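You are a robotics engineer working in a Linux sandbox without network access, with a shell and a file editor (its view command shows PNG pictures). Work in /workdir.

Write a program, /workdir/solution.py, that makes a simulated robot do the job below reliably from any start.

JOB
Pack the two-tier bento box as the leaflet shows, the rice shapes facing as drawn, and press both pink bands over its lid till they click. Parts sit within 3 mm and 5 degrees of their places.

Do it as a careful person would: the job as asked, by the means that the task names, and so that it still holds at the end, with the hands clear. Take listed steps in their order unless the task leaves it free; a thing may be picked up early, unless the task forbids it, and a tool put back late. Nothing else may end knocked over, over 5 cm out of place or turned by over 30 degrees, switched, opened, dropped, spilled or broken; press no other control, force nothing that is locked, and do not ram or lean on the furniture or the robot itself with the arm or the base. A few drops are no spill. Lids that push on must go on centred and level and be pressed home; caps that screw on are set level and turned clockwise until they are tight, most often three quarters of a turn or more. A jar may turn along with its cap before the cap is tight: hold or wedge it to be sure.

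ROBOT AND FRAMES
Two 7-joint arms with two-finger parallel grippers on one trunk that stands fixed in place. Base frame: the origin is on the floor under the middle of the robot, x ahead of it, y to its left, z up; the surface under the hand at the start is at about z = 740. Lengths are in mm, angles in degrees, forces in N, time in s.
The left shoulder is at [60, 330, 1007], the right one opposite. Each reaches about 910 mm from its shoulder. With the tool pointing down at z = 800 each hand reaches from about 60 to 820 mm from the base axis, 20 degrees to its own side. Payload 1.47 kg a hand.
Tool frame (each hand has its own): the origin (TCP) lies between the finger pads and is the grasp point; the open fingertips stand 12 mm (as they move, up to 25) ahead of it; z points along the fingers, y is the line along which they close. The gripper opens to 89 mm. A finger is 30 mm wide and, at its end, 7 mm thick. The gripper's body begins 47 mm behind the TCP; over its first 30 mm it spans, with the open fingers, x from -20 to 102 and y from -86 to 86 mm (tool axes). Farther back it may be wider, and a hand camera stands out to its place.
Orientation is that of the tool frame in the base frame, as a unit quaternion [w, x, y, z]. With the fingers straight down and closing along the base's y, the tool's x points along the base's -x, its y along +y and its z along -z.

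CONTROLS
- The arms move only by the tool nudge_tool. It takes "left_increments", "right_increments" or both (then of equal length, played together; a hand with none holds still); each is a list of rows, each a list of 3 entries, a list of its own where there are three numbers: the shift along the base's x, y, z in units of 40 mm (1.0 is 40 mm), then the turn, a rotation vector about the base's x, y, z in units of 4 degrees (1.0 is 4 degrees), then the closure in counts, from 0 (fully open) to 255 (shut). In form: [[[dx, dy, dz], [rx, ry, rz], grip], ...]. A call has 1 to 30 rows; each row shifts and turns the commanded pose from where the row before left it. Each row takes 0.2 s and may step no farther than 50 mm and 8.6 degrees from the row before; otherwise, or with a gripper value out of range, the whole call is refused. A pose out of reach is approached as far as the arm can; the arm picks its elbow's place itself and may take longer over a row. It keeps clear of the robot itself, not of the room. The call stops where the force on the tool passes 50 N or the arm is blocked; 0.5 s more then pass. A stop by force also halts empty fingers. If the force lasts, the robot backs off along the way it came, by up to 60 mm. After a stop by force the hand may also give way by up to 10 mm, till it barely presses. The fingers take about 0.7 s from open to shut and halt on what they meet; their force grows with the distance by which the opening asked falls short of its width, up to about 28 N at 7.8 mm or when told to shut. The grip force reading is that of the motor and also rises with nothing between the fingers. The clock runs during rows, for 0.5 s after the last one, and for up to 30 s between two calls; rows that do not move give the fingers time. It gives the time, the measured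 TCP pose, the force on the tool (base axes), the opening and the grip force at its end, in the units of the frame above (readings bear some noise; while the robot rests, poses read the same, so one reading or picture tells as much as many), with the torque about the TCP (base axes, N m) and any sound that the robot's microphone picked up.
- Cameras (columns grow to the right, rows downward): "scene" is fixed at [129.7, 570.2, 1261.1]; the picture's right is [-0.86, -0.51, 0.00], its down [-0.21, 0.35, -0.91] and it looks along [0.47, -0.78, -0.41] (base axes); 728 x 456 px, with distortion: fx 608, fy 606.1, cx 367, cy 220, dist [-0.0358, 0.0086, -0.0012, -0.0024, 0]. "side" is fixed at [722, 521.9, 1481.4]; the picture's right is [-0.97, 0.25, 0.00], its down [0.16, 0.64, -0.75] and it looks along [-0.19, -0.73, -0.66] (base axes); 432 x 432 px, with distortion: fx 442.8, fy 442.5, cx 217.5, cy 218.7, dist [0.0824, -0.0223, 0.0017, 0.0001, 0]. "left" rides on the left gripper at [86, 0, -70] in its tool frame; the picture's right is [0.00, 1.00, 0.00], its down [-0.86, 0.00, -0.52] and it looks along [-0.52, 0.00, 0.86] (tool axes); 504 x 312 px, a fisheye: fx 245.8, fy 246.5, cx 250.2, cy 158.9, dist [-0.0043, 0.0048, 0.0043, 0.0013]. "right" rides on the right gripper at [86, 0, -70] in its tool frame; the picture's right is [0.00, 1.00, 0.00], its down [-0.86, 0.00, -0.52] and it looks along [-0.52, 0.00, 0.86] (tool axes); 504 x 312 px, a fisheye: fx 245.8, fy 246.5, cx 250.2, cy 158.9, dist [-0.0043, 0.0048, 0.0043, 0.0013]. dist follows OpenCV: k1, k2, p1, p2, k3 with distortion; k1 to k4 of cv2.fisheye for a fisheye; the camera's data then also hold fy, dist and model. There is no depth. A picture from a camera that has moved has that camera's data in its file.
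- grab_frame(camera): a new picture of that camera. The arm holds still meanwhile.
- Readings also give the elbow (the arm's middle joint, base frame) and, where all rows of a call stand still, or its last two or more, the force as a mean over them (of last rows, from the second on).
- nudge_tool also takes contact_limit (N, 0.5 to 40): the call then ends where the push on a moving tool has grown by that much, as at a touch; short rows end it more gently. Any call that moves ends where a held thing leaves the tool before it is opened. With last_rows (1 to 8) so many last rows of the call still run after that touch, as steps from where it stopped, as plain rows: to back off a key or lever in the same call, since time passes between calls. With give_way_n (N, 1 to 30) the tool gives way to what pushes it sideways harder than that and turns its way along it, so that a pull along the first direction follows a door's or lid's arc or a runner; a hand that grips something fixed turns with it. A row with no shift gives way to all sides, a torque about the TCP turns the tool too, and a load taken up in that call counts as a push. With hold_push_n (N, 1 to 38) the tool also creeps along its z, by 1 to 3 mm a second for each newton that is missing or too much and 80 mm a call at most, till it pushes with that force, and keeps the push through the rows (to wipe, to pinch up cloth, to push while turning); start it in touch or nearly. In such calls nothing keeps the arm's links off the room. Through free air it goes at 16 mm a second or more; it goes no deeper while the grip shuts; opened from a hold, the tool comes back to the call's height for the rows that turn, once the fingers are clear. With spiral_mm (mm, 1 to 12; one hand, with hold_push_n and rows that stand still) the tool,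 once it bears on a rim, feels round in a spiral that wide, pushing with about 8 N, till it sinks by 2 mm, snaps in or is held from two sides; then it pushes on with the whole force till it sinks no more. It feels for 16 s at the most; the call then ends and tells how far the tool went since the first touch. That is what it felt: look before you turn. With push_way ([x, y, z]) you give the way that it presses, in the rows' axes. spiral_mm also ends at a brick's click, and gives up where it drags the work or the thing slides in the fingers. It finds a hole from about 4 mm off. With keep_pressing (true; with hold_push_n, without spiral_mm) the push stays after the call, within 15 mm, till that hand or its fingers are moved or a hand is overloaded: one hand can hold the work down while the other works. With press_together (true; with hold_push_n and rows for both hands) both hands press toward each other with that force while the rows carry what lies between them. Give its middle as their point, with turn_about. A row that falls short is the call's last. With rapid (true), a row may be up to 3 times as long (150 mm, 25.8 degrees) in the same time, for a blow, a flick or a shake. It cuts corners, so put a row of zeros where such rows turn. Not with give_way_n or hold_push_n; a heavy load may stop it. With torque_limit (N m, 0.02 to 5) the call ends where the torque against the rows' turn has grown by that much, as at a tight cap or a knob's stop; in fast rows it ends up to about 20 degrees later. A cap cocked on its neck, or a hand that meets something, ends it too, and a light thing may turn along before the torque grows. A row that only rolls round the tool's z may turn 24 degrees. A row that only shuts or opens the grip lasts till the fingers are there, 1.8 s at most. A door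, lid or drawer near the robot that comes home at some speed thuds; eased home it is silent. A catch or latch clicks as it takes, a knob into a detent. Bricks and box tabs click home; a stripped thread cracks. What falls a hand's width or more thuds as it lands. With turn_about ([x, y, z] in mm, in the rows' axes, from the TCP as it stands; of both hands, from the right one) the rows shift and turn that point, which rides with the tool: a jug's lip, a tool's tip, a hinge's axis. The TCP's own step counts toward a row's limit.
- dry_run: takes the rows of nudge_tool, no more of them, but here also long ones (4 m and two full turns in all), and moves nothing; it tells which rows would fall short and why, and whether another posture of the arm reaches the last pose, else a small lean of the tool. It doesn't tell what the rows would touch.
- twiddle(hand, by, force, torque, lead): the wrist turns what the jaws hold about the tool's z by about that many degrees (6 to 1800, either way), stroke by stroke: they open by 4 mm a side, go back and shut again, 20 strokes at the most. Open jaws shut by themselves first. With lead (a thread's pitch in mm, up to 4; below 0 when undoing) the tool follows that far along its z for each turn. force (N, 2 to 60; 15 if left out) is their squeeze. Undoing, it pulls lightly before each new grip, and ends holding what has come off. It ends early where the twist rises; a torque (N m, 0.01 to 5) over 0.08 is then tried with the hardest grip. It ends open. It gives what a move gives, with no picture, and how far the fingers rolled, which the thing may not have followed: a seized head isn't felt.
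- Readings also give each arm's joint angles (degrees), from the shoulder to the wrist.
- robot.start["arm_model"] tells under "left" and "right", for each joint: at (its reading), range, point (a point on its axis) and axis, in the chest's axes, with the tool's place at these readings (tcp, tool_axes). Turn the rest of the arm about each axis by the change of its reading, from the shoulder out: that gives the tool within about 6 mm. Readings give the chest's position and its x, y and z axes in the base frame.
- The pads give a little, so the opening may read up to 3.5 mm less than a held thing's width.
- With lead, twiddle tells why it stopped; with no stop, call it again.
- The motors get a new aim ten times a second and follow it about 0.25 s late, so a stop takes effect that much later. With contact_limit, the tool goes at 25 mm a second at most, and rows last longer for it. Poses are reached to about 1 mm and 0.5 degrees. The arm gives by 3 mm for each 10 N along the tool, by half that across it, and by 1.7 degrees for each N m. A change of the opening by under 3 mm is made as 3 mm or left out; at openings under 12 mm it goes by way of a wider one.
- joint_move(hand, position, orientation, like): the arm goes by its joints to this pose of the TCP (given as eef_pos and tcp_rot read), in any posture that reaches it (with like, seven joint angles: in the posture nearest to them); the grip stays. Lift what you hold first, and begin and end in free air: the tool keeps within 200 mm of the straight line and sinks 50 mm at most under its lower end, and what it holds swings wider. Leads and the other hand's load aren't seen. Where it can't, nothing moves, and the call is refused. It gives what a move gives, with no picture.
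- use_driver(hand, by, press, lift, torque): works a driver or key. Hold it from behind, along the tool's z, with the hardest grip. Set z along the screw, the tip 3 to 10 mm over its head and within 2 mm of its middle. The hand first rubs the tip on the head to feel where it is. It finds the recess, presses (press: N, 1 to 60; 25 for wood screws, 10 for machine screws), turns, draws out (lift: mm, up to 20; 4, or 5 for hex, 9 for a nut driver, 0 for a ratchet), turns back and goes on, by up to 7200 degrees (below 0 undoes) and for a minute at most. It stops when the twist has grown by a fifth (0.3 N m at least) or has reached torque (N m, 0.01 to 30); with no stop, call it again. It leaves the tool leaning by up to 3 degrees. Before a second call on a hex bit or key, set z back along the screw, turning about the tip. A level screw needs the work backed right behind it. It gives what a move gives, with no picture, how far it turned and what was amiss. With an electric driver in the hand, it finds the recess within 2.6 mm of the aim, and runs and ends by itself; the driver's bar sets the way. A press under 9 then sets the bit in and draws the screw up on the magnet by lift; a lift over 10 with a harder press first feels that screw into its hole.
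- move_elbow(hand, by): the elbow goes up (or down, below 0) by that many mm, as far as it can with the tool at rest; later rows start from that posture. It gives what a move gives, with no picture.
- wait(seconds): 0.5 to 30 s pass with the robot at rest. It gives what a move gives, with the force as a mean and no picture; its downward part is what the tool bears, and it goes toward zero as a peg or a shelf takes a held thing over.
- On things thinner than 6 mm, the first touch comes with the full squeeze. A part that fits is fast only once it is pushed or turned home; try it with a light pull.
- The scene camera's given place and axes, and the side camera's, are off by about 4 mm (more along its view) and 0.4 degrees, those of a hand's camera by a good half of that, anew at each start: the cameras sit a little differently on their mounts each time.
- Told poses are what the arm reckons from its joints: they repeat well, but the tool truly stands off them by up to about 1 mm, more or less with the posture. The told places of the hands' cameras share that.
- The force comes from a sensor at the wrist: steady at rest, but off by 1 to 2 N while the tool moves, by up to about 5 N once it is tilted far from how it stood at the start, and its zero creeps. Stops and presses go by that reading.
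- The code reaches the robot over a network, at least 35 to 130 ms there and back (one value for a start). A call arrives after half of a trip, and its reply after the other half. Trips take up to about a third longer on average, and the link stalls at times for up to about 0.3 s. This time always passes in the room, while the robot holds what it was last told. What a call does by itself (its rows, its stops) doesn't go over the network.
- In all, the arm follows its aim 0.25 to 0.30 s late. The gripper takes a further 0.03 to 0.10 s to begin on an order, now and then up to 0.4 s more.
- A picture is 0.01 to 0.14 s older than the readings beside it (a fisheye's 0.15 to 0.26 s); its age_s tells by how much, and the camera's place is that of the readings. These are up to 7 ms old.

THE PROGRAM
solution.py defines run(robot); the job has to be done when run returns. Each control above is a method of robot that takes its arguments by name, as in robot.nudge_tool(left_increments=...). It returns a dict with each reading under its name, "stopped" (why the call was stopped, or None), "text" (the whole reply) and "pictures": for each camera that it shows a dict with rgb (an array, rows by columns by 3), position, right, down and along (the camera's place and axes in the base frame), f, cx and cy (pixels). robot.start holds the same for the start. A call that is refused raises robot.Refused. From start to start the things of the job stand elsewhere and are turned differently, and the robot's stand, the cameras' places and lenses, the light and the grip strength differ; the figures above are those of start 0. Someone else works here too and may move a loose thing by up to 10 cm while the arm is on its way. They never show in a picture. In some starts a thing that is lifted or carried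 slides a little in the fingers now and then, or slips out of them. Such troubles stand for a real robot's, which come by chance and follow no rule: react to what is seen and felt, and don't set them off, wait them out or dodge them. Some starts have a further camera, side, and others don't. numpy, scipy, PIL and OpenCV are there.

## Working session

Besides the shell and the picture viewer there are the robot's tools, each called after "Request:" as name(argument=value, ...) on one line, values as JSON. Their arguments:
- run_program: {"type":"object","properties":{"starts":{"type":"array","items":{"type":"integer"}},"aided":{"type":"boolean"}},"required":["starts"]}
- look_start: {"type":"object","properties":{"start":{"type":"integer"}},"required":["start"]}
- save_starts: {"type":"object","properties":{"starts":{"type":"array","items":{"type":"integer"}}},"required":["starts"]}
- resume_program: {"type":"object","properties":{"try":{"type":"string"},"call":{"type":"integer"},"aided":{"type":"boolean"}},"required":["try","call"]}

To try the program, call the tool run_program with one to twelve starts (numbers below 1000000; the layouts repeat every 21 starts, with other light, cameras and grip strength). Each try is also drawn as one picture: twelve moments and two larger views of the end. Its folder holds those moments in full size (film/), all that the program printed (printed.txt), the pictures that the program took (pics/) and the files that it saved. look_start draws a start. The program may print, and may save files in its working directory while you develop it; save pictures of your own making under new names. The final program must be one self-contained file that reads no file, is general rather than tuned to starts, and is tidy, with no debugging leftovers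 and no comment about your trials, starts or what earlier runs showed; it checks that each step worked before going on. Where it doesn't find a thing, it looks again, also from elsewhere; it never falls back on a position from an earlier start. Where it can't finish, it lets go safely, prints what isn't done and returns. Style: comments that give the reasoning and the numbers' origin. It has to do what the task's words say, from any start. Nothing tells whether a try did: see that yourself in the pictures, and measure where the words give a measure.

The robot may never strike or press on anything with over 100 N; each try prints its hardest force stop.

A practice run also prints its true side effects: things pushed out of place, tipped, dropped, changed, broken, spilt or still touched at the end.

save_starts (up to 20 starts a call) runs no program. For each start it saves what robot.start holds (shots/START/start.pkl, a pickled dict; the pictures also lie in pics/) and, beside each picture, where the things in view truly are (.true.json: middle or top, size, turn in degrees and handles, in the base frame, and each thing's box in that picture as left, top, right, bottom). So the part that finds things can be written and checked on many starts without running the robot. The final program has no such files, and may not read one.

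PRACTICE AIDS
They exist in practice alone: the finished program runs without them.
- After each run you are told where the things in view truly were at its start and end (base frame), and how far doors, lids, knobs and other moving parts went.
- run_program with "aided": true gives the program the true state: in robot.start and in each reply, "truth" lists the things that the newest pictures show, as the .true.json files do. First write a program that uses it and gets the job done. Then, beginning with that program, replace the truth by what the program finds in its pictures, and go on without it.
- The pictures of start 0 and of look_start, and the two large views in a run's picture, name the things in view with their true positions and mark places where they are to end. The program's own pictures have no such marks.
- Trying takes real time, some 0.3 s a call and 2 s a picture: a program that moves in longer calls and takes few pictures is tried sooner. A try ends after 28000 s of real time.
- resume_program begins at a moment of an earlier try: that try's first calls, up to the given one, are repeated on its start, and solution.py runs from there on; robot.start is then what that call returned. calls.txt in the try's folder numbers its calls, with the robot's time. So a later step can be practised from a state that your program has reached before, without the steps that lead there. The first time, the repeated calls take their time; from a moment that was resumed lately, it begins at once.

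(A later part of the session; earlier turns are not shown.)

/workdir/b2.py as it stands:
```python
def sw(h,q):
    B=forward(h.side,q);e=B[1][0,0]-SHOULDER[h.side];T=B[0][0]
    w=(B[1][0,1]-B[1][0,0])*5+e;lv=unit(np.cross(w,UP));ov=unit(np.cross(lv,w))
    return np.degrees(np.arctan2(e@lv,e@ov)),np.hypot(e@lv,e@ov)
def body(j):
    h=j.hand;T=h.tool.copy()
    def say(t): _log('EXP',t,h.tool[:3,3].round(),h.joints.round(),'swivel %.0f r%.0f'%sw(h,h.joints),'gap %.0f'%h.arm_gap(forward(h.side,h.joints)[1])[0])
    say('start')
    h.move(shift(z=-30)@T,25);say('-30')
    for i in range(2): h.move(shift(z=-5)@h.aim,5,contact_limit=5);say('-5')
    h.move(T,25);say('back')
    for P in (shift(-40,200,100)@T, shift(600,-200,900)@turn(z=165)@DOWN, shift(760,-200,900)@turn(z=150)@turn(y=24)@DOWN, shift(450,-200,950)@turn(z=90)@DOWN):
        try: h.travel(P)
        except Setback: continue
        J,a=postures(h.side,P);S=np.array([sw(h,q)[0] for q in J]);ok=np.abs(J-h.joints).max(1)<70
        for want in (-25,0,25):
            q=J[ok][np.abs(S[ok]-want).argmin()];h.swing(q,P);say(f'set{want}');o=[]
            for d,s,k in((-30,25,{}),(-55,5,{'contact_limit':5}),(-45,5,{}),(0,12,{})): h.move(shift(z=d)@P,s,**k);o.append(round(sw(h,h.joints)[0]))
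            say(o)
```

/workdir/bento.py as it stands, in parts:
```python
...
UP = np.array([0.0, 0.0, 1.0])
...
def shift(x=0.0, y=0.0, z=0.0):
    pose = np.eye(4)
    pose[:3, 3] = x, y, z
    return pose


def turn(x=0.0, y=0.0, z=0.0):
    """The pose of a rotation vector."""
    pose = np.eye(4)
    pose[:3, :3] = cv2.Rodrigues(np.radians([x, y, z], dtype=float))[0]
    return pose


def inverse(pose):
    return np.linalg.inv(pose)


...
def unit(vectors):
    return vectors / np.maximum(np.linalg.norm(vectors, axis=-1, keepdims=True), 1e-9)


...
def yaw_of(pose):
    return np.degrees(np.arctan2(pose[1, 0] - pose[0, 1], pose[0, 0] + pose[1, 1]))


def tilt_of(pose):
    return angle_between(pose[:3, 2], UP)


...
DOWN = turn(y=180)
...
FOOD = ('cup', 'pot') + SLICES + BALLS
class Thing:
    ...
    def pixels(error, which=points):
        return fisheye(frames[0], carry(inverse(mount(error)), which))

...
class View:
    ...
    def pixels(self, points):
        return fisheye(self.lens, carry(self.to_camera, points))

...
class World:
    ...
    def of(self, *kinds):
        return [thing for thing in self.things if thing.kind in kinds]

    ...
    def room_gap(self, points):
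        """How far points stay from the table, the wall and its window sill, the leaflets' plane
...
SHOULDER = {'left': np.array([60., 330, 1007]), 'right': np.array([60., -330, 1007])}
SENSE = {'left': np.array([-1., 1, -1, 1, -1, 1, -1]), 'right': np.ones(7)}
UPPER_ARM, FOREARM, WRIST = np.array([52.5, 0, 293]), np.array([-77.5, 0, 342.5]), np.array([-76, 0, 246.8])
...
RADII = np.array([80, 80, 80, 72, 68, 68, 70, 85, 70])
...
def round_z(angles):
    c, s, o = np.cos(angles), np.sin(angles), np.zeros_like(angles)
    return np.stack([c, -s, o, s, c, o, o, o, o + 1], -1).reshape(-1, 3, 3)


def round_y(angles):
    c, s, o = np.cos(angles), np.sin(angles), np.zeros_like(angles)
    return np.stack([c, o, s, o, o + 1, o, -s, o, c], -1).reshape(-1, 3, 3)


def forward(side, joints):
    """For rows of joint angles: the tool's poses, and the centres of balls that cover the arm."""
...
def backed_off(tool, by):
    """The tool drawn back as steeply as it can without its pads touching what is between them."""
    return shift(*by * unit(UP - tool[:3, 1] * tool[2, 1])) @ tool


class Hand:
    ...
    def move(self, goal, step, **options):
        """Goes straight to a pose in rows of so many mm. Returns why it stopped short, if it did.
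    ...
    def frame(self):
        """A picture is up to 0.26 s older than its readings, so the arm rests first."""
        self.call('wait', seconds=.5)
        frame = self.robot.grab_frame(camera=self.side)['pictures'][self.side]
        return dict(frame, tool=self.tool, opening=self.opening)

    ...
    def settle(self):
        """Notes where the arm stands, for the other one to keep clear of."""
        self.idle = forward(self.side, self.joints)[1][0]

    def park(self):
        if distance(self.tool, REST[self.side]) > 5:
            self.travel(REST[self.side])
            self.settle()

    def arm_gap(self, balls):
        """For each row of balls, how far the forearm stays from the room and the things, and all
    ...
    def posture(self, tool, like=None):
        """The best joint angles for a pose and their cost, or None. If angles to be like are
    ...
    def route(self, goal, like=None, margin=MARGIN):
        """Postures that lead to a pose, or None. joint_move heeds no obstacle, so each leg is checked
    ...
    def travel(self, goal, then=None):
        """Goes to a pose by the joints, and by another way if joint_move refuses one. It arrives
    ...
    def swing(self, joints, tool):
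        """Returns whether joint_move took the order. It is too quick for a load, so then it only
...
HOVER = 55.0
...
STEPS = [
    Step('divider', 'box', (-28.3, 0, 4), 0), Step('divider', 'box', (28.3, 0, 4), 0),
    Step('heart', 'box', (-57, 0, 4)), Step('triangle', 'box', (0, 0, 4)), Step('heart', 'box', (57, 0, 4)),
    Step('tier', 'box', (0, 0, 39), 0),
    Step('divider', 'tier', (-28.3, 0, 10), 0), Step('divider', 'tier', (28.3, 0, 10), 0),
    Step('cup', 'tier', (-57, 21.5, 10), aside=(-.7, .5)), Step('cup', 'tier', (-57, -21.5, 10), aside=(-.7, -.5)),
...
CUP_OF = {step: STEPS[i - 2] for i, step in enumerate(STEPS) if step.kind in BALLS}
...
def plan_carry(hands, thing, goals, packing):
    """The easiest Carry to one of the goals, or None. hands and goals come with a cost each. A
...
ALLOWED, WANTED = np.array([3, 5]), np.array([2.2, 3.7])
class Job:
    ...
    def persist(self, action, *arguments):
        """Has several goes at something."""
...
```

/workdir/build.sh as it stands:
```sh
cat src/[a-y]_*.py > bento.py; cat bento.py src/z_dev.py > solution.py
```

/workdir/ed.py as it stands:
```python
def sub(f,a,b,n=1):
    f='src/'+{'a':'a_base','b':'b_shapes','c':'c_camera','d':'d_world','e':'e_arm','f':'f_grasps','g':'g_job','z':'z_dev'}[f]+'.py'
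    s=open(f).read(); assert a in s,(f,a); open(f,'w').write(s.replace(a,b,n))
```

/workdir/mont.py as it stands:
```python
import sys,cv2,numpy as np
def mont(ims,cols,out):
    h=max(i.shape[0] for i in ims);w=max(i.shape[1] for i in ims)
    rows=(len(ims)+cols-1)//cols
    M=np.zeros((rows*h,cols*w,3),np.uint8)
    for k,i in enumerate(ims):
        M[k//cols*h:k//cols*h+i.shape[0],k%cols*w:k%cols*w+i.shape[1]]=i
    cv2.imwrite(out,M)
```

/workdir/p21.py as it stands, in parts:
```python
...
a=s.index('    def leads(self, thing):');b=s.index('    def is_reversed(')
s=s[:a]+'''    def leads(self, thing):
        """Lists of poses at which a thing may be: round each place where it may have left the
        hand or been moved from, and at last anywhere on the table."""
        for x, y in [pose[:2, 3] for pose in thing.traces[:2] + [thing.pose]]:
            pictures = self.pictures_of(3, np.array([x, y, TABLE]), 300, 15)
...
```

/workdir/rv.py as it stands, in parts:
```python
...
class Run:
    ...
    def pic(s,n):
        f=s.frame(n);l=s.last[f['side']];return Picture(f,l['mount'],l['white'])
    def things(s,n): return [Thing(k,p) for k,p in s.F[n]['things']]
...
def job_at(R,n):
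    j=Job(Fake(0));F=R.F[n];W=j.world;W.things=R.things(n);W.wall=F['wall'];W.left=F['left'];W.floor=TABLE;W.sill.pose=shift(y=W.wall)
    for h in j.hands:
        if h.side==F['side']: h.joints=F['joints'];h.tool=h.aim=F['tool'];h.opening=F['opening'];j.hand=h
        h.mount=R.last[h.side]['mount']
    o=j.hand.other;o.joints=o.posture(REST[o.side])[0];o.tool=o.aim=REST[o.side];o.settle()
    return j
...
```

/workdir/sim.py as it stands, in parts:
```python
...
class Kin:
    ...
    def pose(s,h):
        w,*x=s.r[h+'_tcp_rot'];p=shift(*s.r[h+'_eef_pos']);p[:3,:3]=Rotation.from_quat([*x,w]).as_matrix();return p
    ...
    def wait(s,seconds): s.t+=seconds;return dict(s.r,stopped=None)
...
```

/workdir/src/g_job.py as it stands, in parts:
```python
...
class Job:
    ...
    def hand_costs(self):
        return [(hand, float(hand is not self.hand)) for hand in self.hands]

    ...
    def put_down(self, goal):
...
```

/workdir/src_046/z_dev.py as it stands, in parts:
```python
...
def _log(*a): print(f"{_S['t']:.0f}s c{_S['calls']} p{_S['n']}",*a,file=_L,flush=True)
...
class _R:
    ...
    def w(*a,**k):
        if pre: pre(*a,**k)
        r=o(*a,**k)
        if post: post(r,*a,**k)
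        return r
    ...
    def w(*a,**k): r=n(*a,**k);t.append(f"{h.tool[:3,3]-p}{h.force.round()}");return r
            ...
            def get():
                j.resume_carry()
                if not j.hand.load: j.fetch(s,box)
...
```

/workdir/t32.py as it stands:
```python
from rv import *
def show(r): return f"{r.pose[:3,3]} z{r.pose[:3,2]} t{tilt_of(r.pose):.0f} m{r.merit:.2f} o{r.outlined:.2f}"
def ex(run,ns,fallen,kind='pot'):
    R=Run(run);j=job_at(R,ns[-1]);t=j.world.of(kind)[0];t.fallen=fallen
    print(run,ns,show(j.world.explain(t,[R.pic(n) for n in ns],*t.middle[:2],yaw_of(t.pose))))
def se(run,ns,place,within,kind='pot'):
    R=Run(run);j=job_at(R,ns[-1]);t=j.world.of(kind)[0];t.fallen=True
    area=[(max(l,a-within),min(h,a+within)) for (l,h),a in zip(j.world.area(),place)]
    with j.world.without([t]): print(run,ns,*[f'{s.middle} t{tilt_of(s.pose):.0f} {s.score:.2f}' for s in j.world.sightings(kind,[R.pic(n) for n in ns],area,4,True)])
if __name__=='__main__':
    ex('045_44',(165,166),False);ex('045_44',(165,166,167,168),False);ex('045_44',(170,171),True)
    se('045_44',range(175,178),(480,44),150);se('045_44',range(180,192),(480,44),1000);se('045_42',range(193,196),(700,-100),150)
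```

```bash
cd /workdir && grep -E "EXP|SETB|stopped" runs/049_start60/log.txt | sed -E 's/^[0-9]+s c[0-9]+ p[0-9]+ //; s/\. / /g; s/ +/ /g' | cut -c1-200
```

```text
EXP start [ 908 -385 828.] [ 8 75 -33 44 75 34 -59.] swivel -31 r59 gap 9
EXP -30 [ 908 -385 798.] [ 6 78 -31 41 75 33 -59.] swivel -31 r51 gap 7
EXP -5 [ 908 -385 792.] [ 6 79 -31 40 75 32 -59.] swivel -31 r49 gap 8
EXP -5 [ 908 -385 788.] [ 6 80 -31 40 75 32 -59.] swivel -30 r48 gap 8
EXP back [ 908 -386 827.] [ 7 74 -32 44 73 34 -58.] swivel -30 r59 gap 8
EXP set-25 [ 868 -185 928.] [ 29 55 -30 66 55 24 -38.] swivel -24 r119 gap 126
EXP [-22, -21, -21, -23] [ 868 -185 927.] [ 28 54 -28 66 54 23 -38.] swivel -23 r119 gap 126
EXP set0 [ 868 -185 928.] [ 10 50 -0 70 13 15 -16.] swivel -0 r129 gap 106
EXP [1, 2, 1, 0] [ 868 -185 926.] [ 10 50 0 70 13 15 -16.] swivel 0 r129 gap 105
EXP set25 [ 869 -186 927.] [-10 55 29 68 -38 19 15.] swivel 23 r123 gap 55
EXP [22, 21, 21, 22] [ 868 -185 927.] [ -9 54 28 68 -36 19 14.] swivel 22 r123 gap 56
EXP set-25 [ 600 -200 900.] [ 56 29 -51 101 25 62 12.] swivel -23 r203 gap 177
EXP [-23, -24, -23, -23] [ 600 -200 899.] [ 57 29 -51 102 25 62 12.] swivel -23 r204 gap 177
EXP set0 [ 600 -200 900.] [ 14 20 -0 103 0 58 28.] swivel -0 r206 gap 123
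EXP [0, 0, 0, 0] [ 600 -200 899.] [ 14 20 -0 103 0 57 28.] swivel -0 r206 gap 123
EXP set25 [ 600 -200 900.] [-30 29 51 101 -25 62 46.] swivel 23 r203 gap 39
EXP [24, 24, 24, 23] [ 600 -200 899.] [-30 29 51 102 -25 62 46.] swivel 23 r204 gap 39
EXP set-25 [ 760 -200 900.] [ 38 44 -34 78 8 45 41.] swivel -23 r150 gap 187
EXP [-23, -23, -23, -23] [ 760 -200 899.] [ 38 44 -33 79 8 45 42.] swivel -23 r151 gap 186
EXP set0 [ 760 -201 900.] [ 14 40 0 78 -23 47 58.] swivel 0 r148 gap 144
EXP [0, -1, -1, 0] [ 760 -199 900.] [ 15 40 -0 78 -22 47 58.] swivel -0 r148 gap 146
EXP set25 [ 760 -200 900.] [ -7 44 32 76 -49 56 70.] swivel 22 r143 gap 89
EXP [22, 21, 21, 21] [ 760 -200 899.] [ -6 44 31 76 -48 55 69.] swivel 21 r144 gap 91
EXP set-25 [ 450 -200 950.] [-50 -23 63 130 23 64 90.] swivel -24 r257 gap 190
EXP [-21, -18, -19, -23] [ 450 -200 950.] [-49 -23 62 130 23 63 90.] swivel -23 r258 gap 188
EXP set0 [ 450 -200 949.] [ 14 -10 4 131 1 59 108.] swivel -1 r259 gap 92
EXP [-1, 0, -1, -1] [ 450 -200 950.] [ 14 -10 4 131 1 59 107.] swivel -1 r259 gap 92
EXP set25 [ 450 -200 949.] [ 77 -18 -55 130 -17 61 122.] swivel 17 r258 gap 18
EXP [13, 10, 12, 16] [ 450 -199 950.] [ 76 -18 -54 130 -16 61 122.] swivel 16 r258 gap 20
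```

```bash
cd /workdir && sed -i '/^def body/,$d' b2.py && cat >> b2.py <<'E'
def body(j):
    h=j.hand;T=h.tool.copy();q0=h.joints.copy()
    def say(t): _log('EXP',t,h.tool[:3,3].round(),h.joints.round(),'swivel %.0f r%.0f'%sw(h,h.joints),'gap %.0f'%h.arm_gap(forward(h.side,h.joints)[1])[0])
    h.move(shift(z=-30)@T,25);say('-30')
    for i in range(5): h.move(shift(z=-5)@h.aim,5,contact_limit=5);say('-5')
    h.move(shift(z=-30)@T,25);say('-30')
    h.move(shift(z=-56)@T,5,contact_limit=5);say('-56')
    h.move(T,25);say('back')
    h.travel(shift(-40,200,100)@T)
    for q3 in (-33,-50):
        q=q0+(25,-14,q3+33,0,0,0,0);P=forward(h.side,q)[0][0];h.swing(q,P);say('free')
        d=unit(forward(h.side,q)[1][0,5]-SHOULDER[h.side])
        for i in range(4): h.move(shift(*2.2*d)@h.aim,5,contact_limit=5);say('out')
        h.move(P,5)
E
python mkres.py 046_60 89 13 b2.py
```

```text
(no output)
```

Request:
resume_program(try="046_start60", call=623, aided=true)

```text
start 60: the program ran to its end; ended at 890 s after 24 calls; force stops 0; side effects: none; picture: runs/050_start60/film.png
truly, at the start (base frame, mm): bento box middle [670.0, -125.0, 763.0], turned -90.0 degrees; upper bento tier middle [739.0, 129.0, 766.0], turned -88.0 degrees; bento lid middle [795.0, -120.0, 760.0], turned -93.0 degrees; green divider middle [576.0, 122.0, 764.0], turned -71.0 degrees; green divider middle [589.0, 84.0, 764.0], turned -71.0 degrees; green divider middle [601.0, 46.0, 764.0], turned -71.0 degrees; green divider middle [614.0, 9.0, 764.0], turned -71.0 degrees; heart onigiri middle [808.0, -285.0, 762.0], turned -10.0 degrees; heart onigiri middle [412.0, -267.0, 753.0], turned -146.0 degrees; triangle onigiri middle [551.0, -349.0, 762.0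], turned -85.0 degrees; orange food cup middle [724.0, -278.0, 759.0], turned -39.0 degrees; omelette roll middle [445.0, -184.0, 753.0], turned 148.0 degrees; orange food cup middle [803.0, -425.0, 759.0], turned 95.0 degrees; omelette roll middle [929.0, -379.0, 753.0], turned -167.0 degrees; cherry tomato middle [599.0, -452.0, 752.0], turned 45.0 degrees; meatball middle [672.0, -337.0, 761.0], turned 9.0 degrees
truly, at the end (base frame, mm): bento box middle [341.0, -36.0, 762.0], turned -90.0 degrees; upper bento tier middle [340.0, -35.0, 804.0], turned -90.0 degrees; bento lid middle [795.0, -120.0, 760.0], turned -93.0 degrees; green divider middle [340.0, -63.0, 805.0], turned -90.0 degrees; green divider middle [341.0, -6.0, 805.0], turned -90.0 degrees; orange food cup middle [361.0, 23.0, 799.0], turned -176.0 degrees; omelette roll middle [361.0, -35.0, 802.0], turned 146.0 degrees; orange food cup middle [319.0, 24.0, 799.0], turned -24.0 degrees; cherry tomato middle [319.0, 22.0, 805.0], turned 15.0 degrees; meatball middle [361.0, 22.0, 805.0], turned -20.0 degrees; fish cake middle [543.0, -425.0, 759.0], turned -136.0 degrees; sauce pot middle [608.0, -350.0, 763.0], turned 16.0 degrees; pink band middle [529.0, -96.0, 790.0], turned -116.0 degrees; pink band middle [540.0, -160.0, 790.0], turned -90.0 degrees; bento leaflet middle [963.0, -121.0, 873.0], turned -91.0 degrees; round ring middle [525.0, 385.0, 758.0], turned -90.0 degrees
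end 890s calls 24 pics 0 real 16
```

```bash
cd /workdir && grep -E "EXP|SETB|stopped" runs/050_start60/log.txt | sed -E 's/^[0-9]+s c[0-9]+ p[0-9]+ //; s/\. / /g; s/ +/ /g' | cut -c1-200
```

```text
EXP -30 [ 908 -385 797.] [ 6 78 -31 41 76 32 -60.] swivel -30 r51 gap 8
EXP -5 [ 908 -385 792.] [ 6 79 -31 41 76 32 -60.] swivel -30 r50 gap 8
EXP -5 [ 908 -385 787.] [ 6 80 -31 40 76 32 -60.] swivel -30 r48 gap 8
EXP -5 [ 909 -384 784.] [ 6 81 -30 39 75 32 -60.] swivel -30 r45 gap 9
EXP -5 [ 909 -383 783.] [ 6 81 -30 39 76 32 -60.] swivel -30 r44 gap 10
 . nudge_tool stopped in row 2 (right hand): the arm was blocked (forearm on something outside); the commanded pose is now the measured one [([909.7, -368.6, 787.4], [-1.1, -0.5, 1.6])]
EXP -5 [ 910 -369 787.] [ 7 79 -30 41 75 30 -61.] swivel -29 r50 gap 19
EXP -30 [ 908 -383 797.] [ 6 78 -30 41 74 32 -60.] swivel -29 r51 gap 7
 . nudge_tool stopped in row 6 (right hand): the arm was blocked (forearm on something outside); the commanded pose is now the measured one [([911.4, -368.2, 793.6], [-0.9, 0.6, 0.2])]
EXP -56 [ 911 -368 794.] [ 7 79 -29 40 74 31 -60.] swivel -29 r49 gap 17
EXP back [ 908 -384 827.] [ 7 74 -30 44 72 33 -59.] swivel -29 r60 gap 8
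EXP free [ 868 -11 1034.] [ 32 60 -29 44 72 33 -59.] swivel -26 r60 gap 125
EXP out [ 870 -10 1034.] [ 31 61 -30 43 72 34 -58.] swivel -26 r56 gap 127
EXP out [ 871 -10 1035.] [ 31 62 -30 41 71 34 -57.] swivel -26 r51 gap 130
EXP out [ 873 -10 1035.] [ 30 63 -30 39 71 34 -56.] swivel -27 r46 gap 133
EXP out [ 875 -9 1036.] [ 30 64 -30 37 70 35 -54.] swivel -27 r40 gap 136
EXP free [ 898 -118 1092.] [ 32 60 -46 44 71 33 -58.] swivel -39 r60 gap 129
EXP out [ 901 -119 1092.] [ 31 60 -46 42 71 33 -57.] swivel -40 r55 gap 133
EXP out [ 902 -120 1092.] [ 30 61 -46 41 70 34 -56.] swivel -40 r51 gap 136
EXP out [ 904 -118 1093.] [ 29 62 -46 39 70 34 -55.] swivel -41 r46 gap 139
EXP out [ 907 -118 1094.] [ 28 63 -46 37 69 35 -54.] swivel -42 r39 gap 136
```

```bash
cd /workdir && ls runs/050_start60/film; python -c "
import cv2,glob
for f in sorted(glob.glob('runs/050_start60/film/*.png'))[:3]: print(f,cv2.imread(f).shape)"; grep -n "" runs/050_start60/calls.txt | sed -n '624,636p'
```

```text
00_861s.png
01_861s.png
02_861s.png
03_861s.png
04_861s.png
05_861s.png
06_890s.png
07_890s.png
08_890s.png
09_890s.png
10_890s.png
11_890s.png
runs/050_start60/film/00_861s.png (400, 640, 3)
runs/050_start60/film/01_861s.png (400, 640, 3)
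runs/050_start60/film/02_861s.png (400, 640, 3)
624:624 861.8 s wait
625:625 863.6 s nudge_tool
626:626 864.6 s nudge_tool
627:627 865.6 s nudge_tool
628:628 866.6 s nudge_tool
629:629 867.6 s nudge_tool
630:630 869.6 s nudge_tool
631:631 870.4 s nudge_tool
632:632 873.0 s nudge_tool
633:633 874.2 s nudge_tool
634:634 875.1 s joint_move
635:635 877.0 s joint_move
636:636 879.1 s joint_move
```

```bash
cd /workdir && sed -i '/^def body/,$d' b2.py && cat >> b2.py <<'E'
def body(j):
    h=j.hand;T=h.tool.copy();l=h.other
    h.move(shift(z=-30)@T,25);h.move(shift(z=-45)@T,5);h.settle()
    out=[]
    for P in (shift(380,-150,1250)@turn(x=-40)@turn(z=180)@DOWN, shift(620,-150,1150)@turn(x=-45)@turn(z=180)@DOWN, shift(480,-230,1200)@turn(x=-40)@turn(z=90)@DOWN,shift(330,-270,1250)@turn(x=-35)@turn(z=90)@DOWN):
        try: l.travel(P)
        except Setback: continue
        l.frame();_log('EXP',h.joints)
    for c in('side','scene'):
        try: h.robot.grab_frame(camera=c)
        except Exception: pass
E
python mkres.py 046_60 89 13 b2.py
```

```text
(no output)
```

Request:
resume_program(try="046_start60", call=623, aided=true)

```text
start 60: the program ran to its end; ended at 878 s after 18 calls; force stops 0; side effects: none; picture: runs/051_start60/film.png
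truly, at the start (base frame, mm): bento box middle [670.0, -125.0, 763.0], turned -90.0 degrees; upper bento tier middle [739.0, 129.0, 766.0], turned -88.0 degrees; bento lid middle [795.0, -120.0, 760.0], turned -93.0 degrees; green divider middle [576.0, 122.0, 764.0], turned -71.0 degrees; green divider middle [589.0, 84.0, 764.0], turned -71.0 degrees; green divider middle [601.0, 46.0, 764.0], turned -71.0 degrees; green divider middle [614.0, 9.0, 764.0], turned -71.0 degrees; heart onigiri middle [808.0, -285.0, 762.0], turned -10.0 degrees; heart onigiri middle [412.0, -267.0, 753.0], turned -146.0 degrees; triangle onigiri middle [551.0, -349.0, 762.0], turned -85.0 degrees; orange food cup middle [724.0, -278.0, 759.0], turned -39.0 degrees; omelette roll middle [445.0, -184.0, 753.0], turned 148.0 degrees; orange food cup middle [803.0, -425.0, 759.0], turned 95.0 degrees; omelette roll middle [929.0, -379.0, 753.0], turned -167.0 degrees; cherry tomato middle [599.0, -452.0, 752.0], turned 45.0 degrees; meatball middle [672.0, -337.0, 761.0], turned 9.0 degrees
truly, at the end (base frame, mm): bento box middle [341.0, -36.0, 762.0], turned -90.0 degrees; upper bento tier middle [340.0, -35.0, 804.0], turned -90.0 degrees; bento lid middle [795.0, -120.0, 760.0], turned -93.0 degrees; green divider middle [340.0, -63.0, 805.0], turned -90.0 degrees; green divider middle [341.0, -6.0, 805.0], turned -90.0 degrees; orange food cup middle [361.0, 23.0, 799.0], turned -176.0 degrees; omelette roll middle [361.0, -35.0, 802.0], turned 146.0 degrees; orange food cup middle [319.0, 24.0, 799.0], turned -24.0 degrees; omelette roll middle [929.0, -379.0, 753.0], turned -167.0 degrees; cherry tomato middle [319.0, 22.0, 805.0], turned 15.0 degrees; meatball middle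 [361.0, 22.0, 805.0], turned -20.0 degrees; fish cake middle [543.0, -425.0, 759.0], turned -136.0 degrees; sauce pot middle [608.0, -350.0, 763.0], turned 16.0 degrees; pink band middle [529.0, -96.0, 790.0], turned -116.0 degrees; pink band middle [540.0, -160.0, 790.0], turned -90.0 degrees; blue platter middle [670.0, -350.0, 744.0], turned -90.0 degrees
end 878s calls 18 pics 6 real 13
```

```bash
cd /workdir && grep -E "EXP|SETB|stopped" runs/051_start60/log.txt | cut -c1-200; ls runs/051_start60/pics | grep png | tail -8; python - <<'E'
import cv2,glob
from mont import mont
F=[f for f in sorted(glob.glob('runs/051_start60/pics/*.png')) if '/000_' not in f][-6:]
mont([cv2.imread(f) for f in F],2,'v/a.png')
E
```

```text
869s c7 p1 EXP [  5.7  80.5 -30.3  39.4  75.4  31.7 -59.9]
872s c10 p2 EXP [  5.6  80.4 -30.2  39.5  75.5  31.7 -60. ]
876s c13 p3 EXP [  5.6  80.5 -30.3  39.4  75.4  31.7 -60. ]
878s c16 p4 EXP [  5.6  80.4 -30.2  39.4  75.4  31.7 -60. ]
678_right.png
685_left.png
688_left.png
691_left.png
694_left.png
695_side.png
696_scene.png
```

View /workdir/v/a.png

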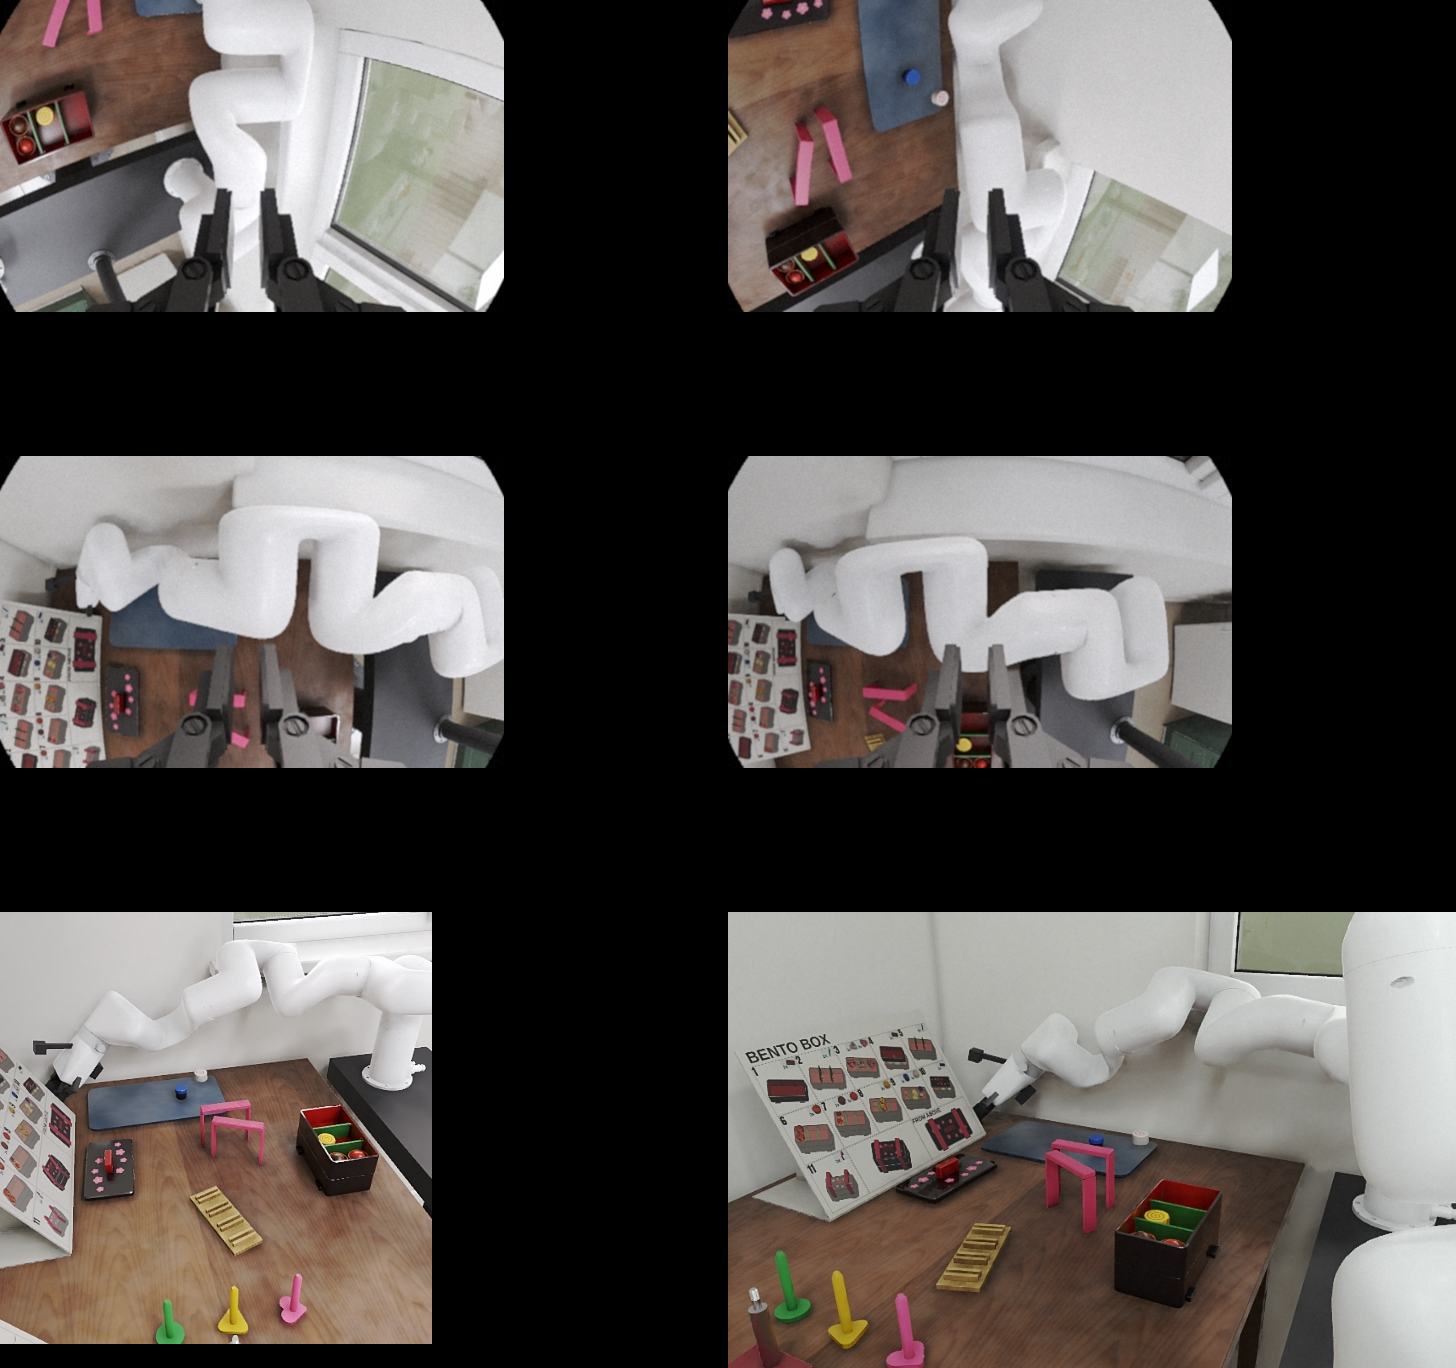

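```bash
cd /workdir && cat > t35.py <<'E'
from rv import *
import sys
R=Run('051_60');q=np.radians([5.6,80.4,-30.3,39.4,75.4,31.7,-60])[:,None]
upper=round_z(q[0])@round_y(q[1])@round_z(q[2]);fore=upper@round_y(q[3]);l5=fore@round_z(q[4]);fl=l5@round_y(q[5])
elbow=(SHOULDER['right']+upper@UPPER_ARM)[0];wrist=elbow+fore[0]@FOREARM
E=[(0,5,0,52),(0,-85,0,48),(-39,-90,40,45),(-77.5,-85,80,48),(-77.5,0,80,52),(-77.5,0,170,50)]
Wb=[(0,20,-105,50),(0,45,-50,45),(0,45,0,45),(0,-25,0,45)]
B=[(elbow+fore[0]@e[:3],e[3],(0,0,255)) for e in E]+[(wrist+l5[0]@w[:3],w[3],(255,0,0)) for w in Wb]
old=[(c,r,(0,200,0)) for c,r in zip(forward('right',np.degrees(q.T))[1][0][:6],RADII)]
ims=[]
for n in (1,2,3,4):
    p=R.pic(n);im=cv2.imread(R.files[n-5-2]);im=np.clip((im-90.)*1.9,0,255).astype(np.uint8);im=cv2.resize(im,None,fx=1.4,fy=1.4,interpolation=cv2.INTER_CUBIC)
    for c,r,col in B+old*(len(sys.argv)>1):
        d=unit(c-p.eye);a=unit(np.cross(d,UP));b=np.cross(d,a);t=np.linspace(0,6.283,40)[:,None];L=np.linalg.norm(c-p.eye);rr=r/np.sqrt(1-r*r/L/L)
        cv2.polylines(im,[np.round(p.pixels(c+rr*(a*np.cos(t)+b*np.sin(t)))*1.4).astype(np.int32)],True,col,1)
    ims.append(im)
mont(ims,2,'v/a.png')
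print([c for c,_,_ in B])
E
python t35.py 1
```

```text
[array([ 357.6, -323.1, 1008.7]), array([ 357.7, -401.2, 1053.5]), array([ 411.4, -397.8, 1069.3]), array([ 464.8, -386. , 1079.7]), array([ 464.8, -312.3, 1037.4]), array([ 544. , -333.5, 1000.4]), array([ 612.7, -336.5,  984.9]), array([ 672.5, -333.4,  977.6]), array([ 716.6, -345.2,  957. ]), array([ 684.5, -390.2,  914.1])]
```

View /workdir/v/a.png

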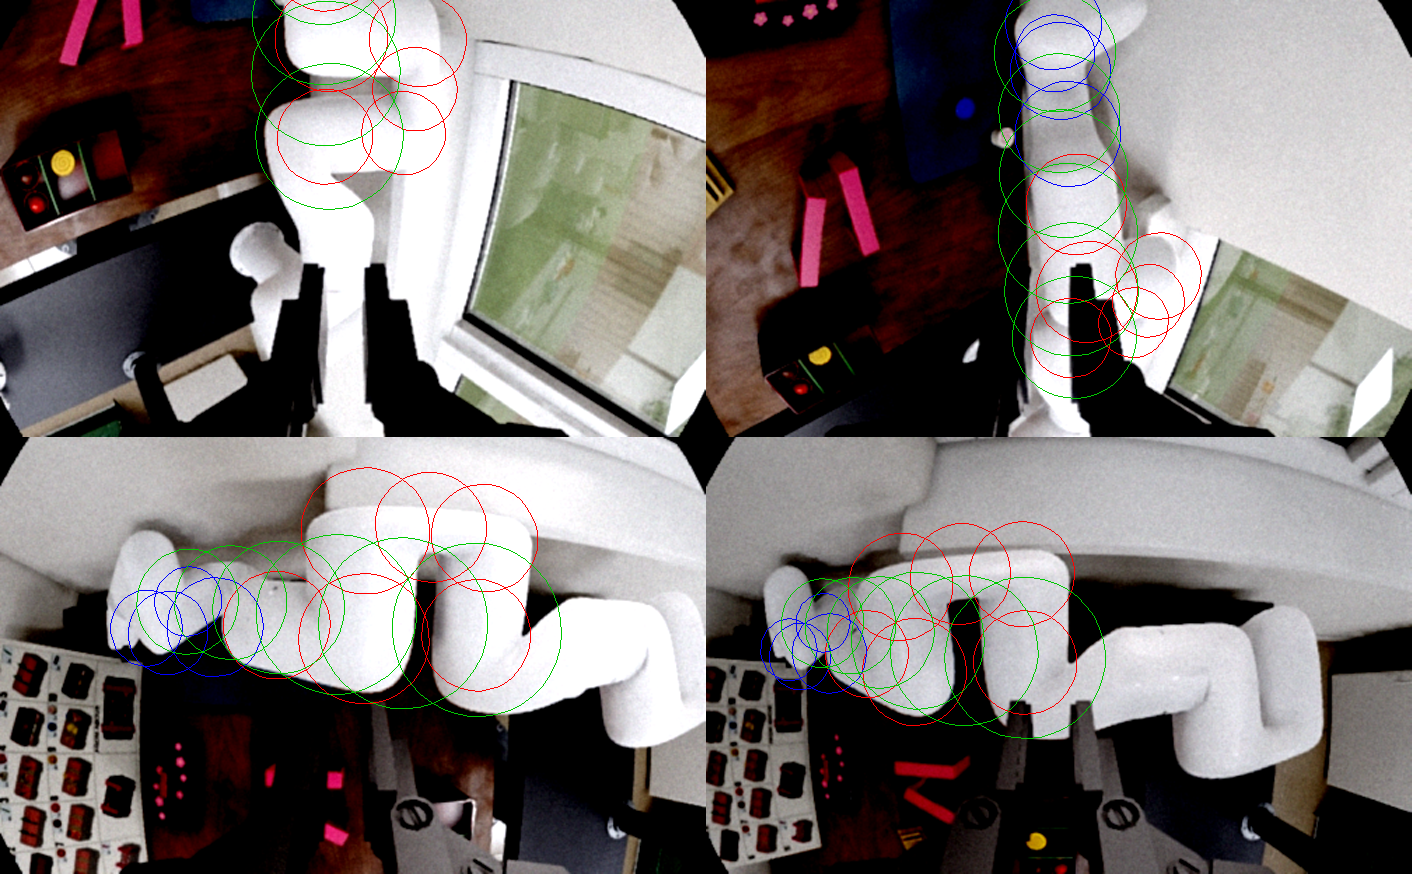

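```bash
cd /workdir && cat > p31.py <<'E'
from ed import sub
sub('e','''# Balls of these radii cover the forearm and, with these centres in the tool frame, the hand.
# Toward the wrist the forearm bulges outward, since it holds the wrist from that side.
RADII = np.array([80, 80, 80, 72, 68, 68, 70, 85, 70])
BULGES = (0, 0, 8, 16, 24, 24)
''','''# Balls of these radii cover the arm as the other hand's camera shows it. Six lie along the forearm,
# which bulges outward toward the wrist. Three cover the elbow's housing, which stands out by 108 mm;
# their centres are in the forearm's frame. The last three are the hand's, in the tool frame.
RADII = np.array([80, 80, 80, 72, 68, 68, 58, 58, 58, 70, 85, 70])
BULGES = (0, 0, 8, 16, 24, 24)
HOUSING_BALLS = np.array([(0, -70, 0), (-39, -70, 35), (-77.5, -70, 70)])
''')
sub('e','''    return tools, np.stack(balls + [tools''','''    balls += [elbow + fore @ centre for centre in HOUSING_BALLS * (1, SENSE[side][0], 1)]
    return tools, np.stack(balls + [tools''')
sub('e',"forearm = balls[:, :6]","forearm = balls[:, :-3]")
sub('e',"(gaps - RADII[:6])","(gaps - RADII[:-3])")
sub('g','''        """After a setback, what was being set aside goes on to its place. What has twice failed to
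        get anywhere may have shifted in the jaws, so it is put back and taken otherwise."""
        plan = self.plan
        if self.hand.load and plan.offers >= 2:
            plan.thing.tried = [plan]
            self.put_down(plan.origin)
        elif self.hand.load and plan.step is None:
''','''        """After a setback, what was being set aside goes on to its place. What has twice failed to
        get anywhere may have shifted in the jaws, so it is put back and taken otherwise. A divider
        would then miss the rack too, and goes onto the open table."""
        hand, plan = self.hand, self.plan
        if hand.load and plan.offers >= 2:
            plan.thing.tried = [plan]
            stands = self.stands(hand.load, plan.origin[:2, 3], [yaw_of(hand.load.pose)])
            self.put_down(next((goal for goal, _ in stands if hand.load.kind == 'divider'
                                and hand.posture(goal @ inverse(hand.held))), plan.origin))
        elif hand.load and plan.step is None:
''')
E
python p31.py; sh build.sh; (OMP_NUM_THREADS=1 timeout 570 python sim.py > s2.txt 2>&1; sort -n s1.txt | cut -d' ' -f1,4- > a1; sort -n s2.txt | cut -d' ' -f1,4- > a2; diff a1 a2 | cut -c1-250; wc -l a2)
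```

```text
21 a2
```

```bash
cd /workdir && OMP_NUM_THREADS=1 python - <<'E'
from rv import *
R=Run('046_60');j=job_at(R,88);h=j.hand
print(h.arm_gap(forward('right',np.array([5.6,80.4,-30.3,39.4,75.4,31.7,-60]))[1]))
t=max(j.world.of('roll'),key=lambda t:t.pose[0,3])
for wall in(-494,-498,-503):
    j.world.wall=wall;j.world.sill.pose=shift(y=wall)
    p=plan_carry(j.hand_costs(),t,j.stands(t,(400,-235)),False);T=t.pose@inverse(p.held);q=h.posture(T)[0];print(T[:3,3],yaw_of(T@DOWN),tilt_of(T@DOWN),q,h.arm_gap(forward('right',q)[1]))
    r=h.route(backed_off(T,HOVER),q);print(r and r[-1],r and len(r))
# smallest gaps at all past picture poses
import glob
for d in sorted(glob.glob('runs/04[0346]_start*')):
    R=Run(d[5:].replace('start',''));out=[]
    j=job_at(R,max(R.F));j.world.things=j.world.things[:1]
    for n,F in R.F.items():
        g=(j.world.room_gap(forward(F['side'],F['joints'])[1])-RADII)[0,:-3]
        if g.min()<12: out.append((n,int(g.argmin()),round(g.min())))
    if out: print(d,j.world.wall,out)
E
```

```text
[-8.4]
[ 918.4 -382.2  773.3] -165.0000157278526 57.0000037939415 [ 13.   89.6 -56.6  39.7 123.9  35.  -78. ] [29.6]
[ 16.5  82.6 -57.8  47.6 120.6  38.6 -76.5] 4
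[ 915.3 -383.   768.3] -165.0000157278526 57.0000037939415 [ 13.9  89.6 -57.1  41.5 125.8  35.5 -79.5] [38.7]
[ 17.1  82.4 -57.6  49.2 121.7  38.7 -78. ] 3
[ 912.6 -383.7  773.3] -165.0000157278526 57.00000379394151 [ 13.4  86.1 -50.4  43.8 121.2  34.  -82.5] [38.6]
[ 17.1  80.1 -54.6  50.9 119.5  38.1 -79.5] 3
runs/040_start41 -500.0 [(39, 5, 12)]
runs/040_start42 -598.0 [(29, 5, 7)]
runs/040_start43 -498.0 [(115, 6, 8), (131, 6, 12)]
runs/040_start47 -498.0 [(110, 6, 11), (120, 6, 0), (135, 6, 4)]
runs/044_start55 -498.0 [(89, 6, 0), (101, 6, 9)]
runs/046_start60 -498.0 [(89, 2, 9)]
runs/046_start63 -598.0 [(29, 5, 7)]
```

```bash
cd /workdir && cat > solution.py <<'E'
def run(robot):
    for r in (robot.start, robot.wait(seconds=.5), robot.wait(seconds=1)):
        print(r['right_grip_width'],r['right_grasp_force'],r['right_eef_pos'],r['right_wrist_force'],r['stopped'])
    robot.grab_frame(camera='right')
E
```

```text
(no output)
```

Request:
resume_program(try="046_start23", call=727, aided=true)

```text
start 23: the program ran to its end; ended at 1064 s after 3 calls; force stops 0; side effects: bento egg0 is still touched; picture: runs/052_start23/film.png
truly, at the start (base frame, mm): bento box middle [669.0, -218.0, 763.0], turned -88.0 degrees; upper bento tier middle [766.0, 22.0, 766.0], turned 104.0 degrees; bento lid middle [800.0, -225.0, 760.0], turned -92.0 degrees; green divider middle [621.0, 39.0, 764.0], turned -84.0 degrees; green divider middle [625.0, -1.0, 764.0], turned -84.0 degrees; green divider middle [629.0, -41.0, 764.0], turned -84.0 degrees; green divider middle [633.0, -80.0, 764.0], turned -84.0 degrees; heart onigiri middle [538.0, -438.0, 762.0], turned 136.0 degrees; heart onigiri middle [574.0, -527.0, 762.0], turned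 35.0 degrees; triangle onigiri middle [826.0, -516.0, 762.0], turned 81.0 degrees; orange food cup middle [547.0, -114.0, 750.0], turned -12.0 degrees; omelette roll middle [610.0, -421.0, 762.0], turned -57.0 degrees; orange food cup middle [654.0, -524.0, 759.0], turned -17.0 degrees; omelette roll middle [691.0, -422.0, 762.0], turned -5.0 degrees; cherry tomato middle [405.0, -381.0, 752.0], turned 85.0 degrees; meatball middle [837.0, -342.0, 753.0], turned -27.0 degrees
truly, at the end (base frame, mm): bento box middle [341.0, -37.0, 762.0], turned -90.0 degrees; upper bento tier middle [342.0, -37.0, 804.0], turned 90.0 degrees; bento lid middle [800.0, -225.0, 760.0], turned -92.0 degrees; green divider middle [342.0, -8.0, 805.0], turned -90.0 degrees; green divider middle [342.0, -65.0, 805.0], turned 90.0 degrees; orange food cup middle [364.0, 21.0, 799.0], turned -161.0 degrees; omelette roll middle [610.0, -421.0, 762.0], turned -57.0 degrees; orange food cup middle [320.0, 20.0, 799.0], turned -123.0 degrees; omelette roll middle [691.0, -422.0, 762.0], turned -5.0 degrees; cherry tomato middle [319.0, 21.0, 805.0], turned 114.0 degrees; meatball middle [366.0, 20.0, 806.0], turned 79.0 degrees; fish cake middle [689.0, -349.0, 755.0], turned 107.0 degrees; sauce pot middle [736.0, -320.0, 755.0], turned -158.0 degrees; pink band middle [499.0, -202.0, 790.0], turned -74.0 degrees; pink band middle [509.0, -296.0, 790.0], turned -118.0 degrees; blue platter middle [670.0, -452.0, 744.0], turned -90.0 degrees
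30.4 20.5 [609.8, -421.8, 793.6] [-0.5, 0.0, 0.6] None
33.5 1.7 [610.1, -421.8, 792.9] [-0.3, 0.3, -0.2] None
33.5 1.1 [610.1, -421.8, 792.9] [0.0, 0.5, -0.4] None
```

```bash
cd /workdir && cat > p32.py <<'E'
from ed import sub
sub('g','''def run(robot):
    job = Job(robot)
    try:
        job.persist(job.survey)
        job.persist(job.bring_box)
        for i, step in enumerate(STEPS):
            # Later parts may have pushed earlier ones, so all are seen to before they are covered.
            if step.kind in ('tier', 'lid'):
                for earlier in STEPS[:i - 1]:
                    if earlier.holder == step.holder and earlier.kind in FOOD and earlier not in CUP_OF.values():
                        job.persist(job.pack, earlier)
            job.persist(job.pack, step)
    except Setback as setback:
        print(f'Giving up: {setback}.')
    try:
        job.persist(job.finish)
    except Setback as setback:
        print(f'The hands are not clear: {setback}.')
    missing = [step.kind for step in STEPS if step not in job.done]
    doubtful = [step.kind for step in job.done if job.errors.get(step) is None or (job.errors[step] > ALLOWED).any()]
    if missing:
        print(f'Not packed: {", ".join(missing)}.')
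    if doubtful:
        print(f'Packed, but perhaps not within 3 mm and 5 degrees: {", ".join(doubtful)}.')''','''def run(robot):
    job = Job(robot)
    try:
        job.persist(job.survey)
        job.persist(job.bring_box)
        job.pack_all()
    except Setback as setback:
        print(f'Giving up: {setback}.')
    finally:
        try:
            job.persist(job.finish)
        except Setback as setback:
            print(f'The hands are not clear: {setback}.')
        job.report()''')
sub('g','''    def finish(self):
''','''    def pack_all(self):
        for i, step in enumerate(STEPS):
            # Later parts may have pushed earlier ones, so all are seen to before they are covered.
            if step.kind in ('tier', 'lid'):
                for earlier in STEPS[:i - 1]:
                    if earlier.holder == step.holder and earlier.kind in FOOD and earlier not in CUP_OF.values():
                        self.persist(self.pack, earlier)
            self.persist(self.pack, step)

    def finish(self):
''')
sub('g','''        for hand in self.hand, self.hand.other:
            hand.park()
''','''        for hand in self.hand, self.hand.other:
            hand.park()

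    def report(self):
        missing = [step.kind for step in STEPS if step not in self.done]
        doubtful = [step.kind for step in self.done if step not in self.errors or (self.errors[step] > ALLOWED).any()]
        if missing:
            print(f'Not packed: {", ".join(missing)}.')
        if doubtful:
            print(f'Packed, but perhaps not within 3 mm and 5 degrees: {", ".join(doubtful)}.')
        if not missing and not doubtful:
            off, turned = np.max(list(self.errors.values()), 0)
            print(f'Packed, and both bands clicked. No part measures over {off:.1f} mm or {turned:.1f} degrees off.')
''')
E
python p32.py; sh build.sh; python -m pyflakes bento.py 2>&1 | head -3; OMP_NUM_THREADS=1 python t32.py | head -3;  OMP_NUM_THREADS=1 python sim.py 18 | cut -c1-200
```

```text
python3.13: No module named pyflakes
045_44 (165, 166) [ 738.  -333.1  752.4] z[-0.2  1.   0.1] t82 m0.36 o0.55
045_44 (165, 166, 167, 168) [ 737.6 -333.   752.4] z[-0.1  1.   0.1] t82 m0.37 o0.58
045_44 (170, 171) [476.9  33.8 768. ] z[ 0. -0. -1.] t180 m0.33 o0.63
18 1078s real33 box [340. -38.] *BOXR0/0 *TOMAR24/24 *ROLLR45/30 *FISHR15/15 []
```

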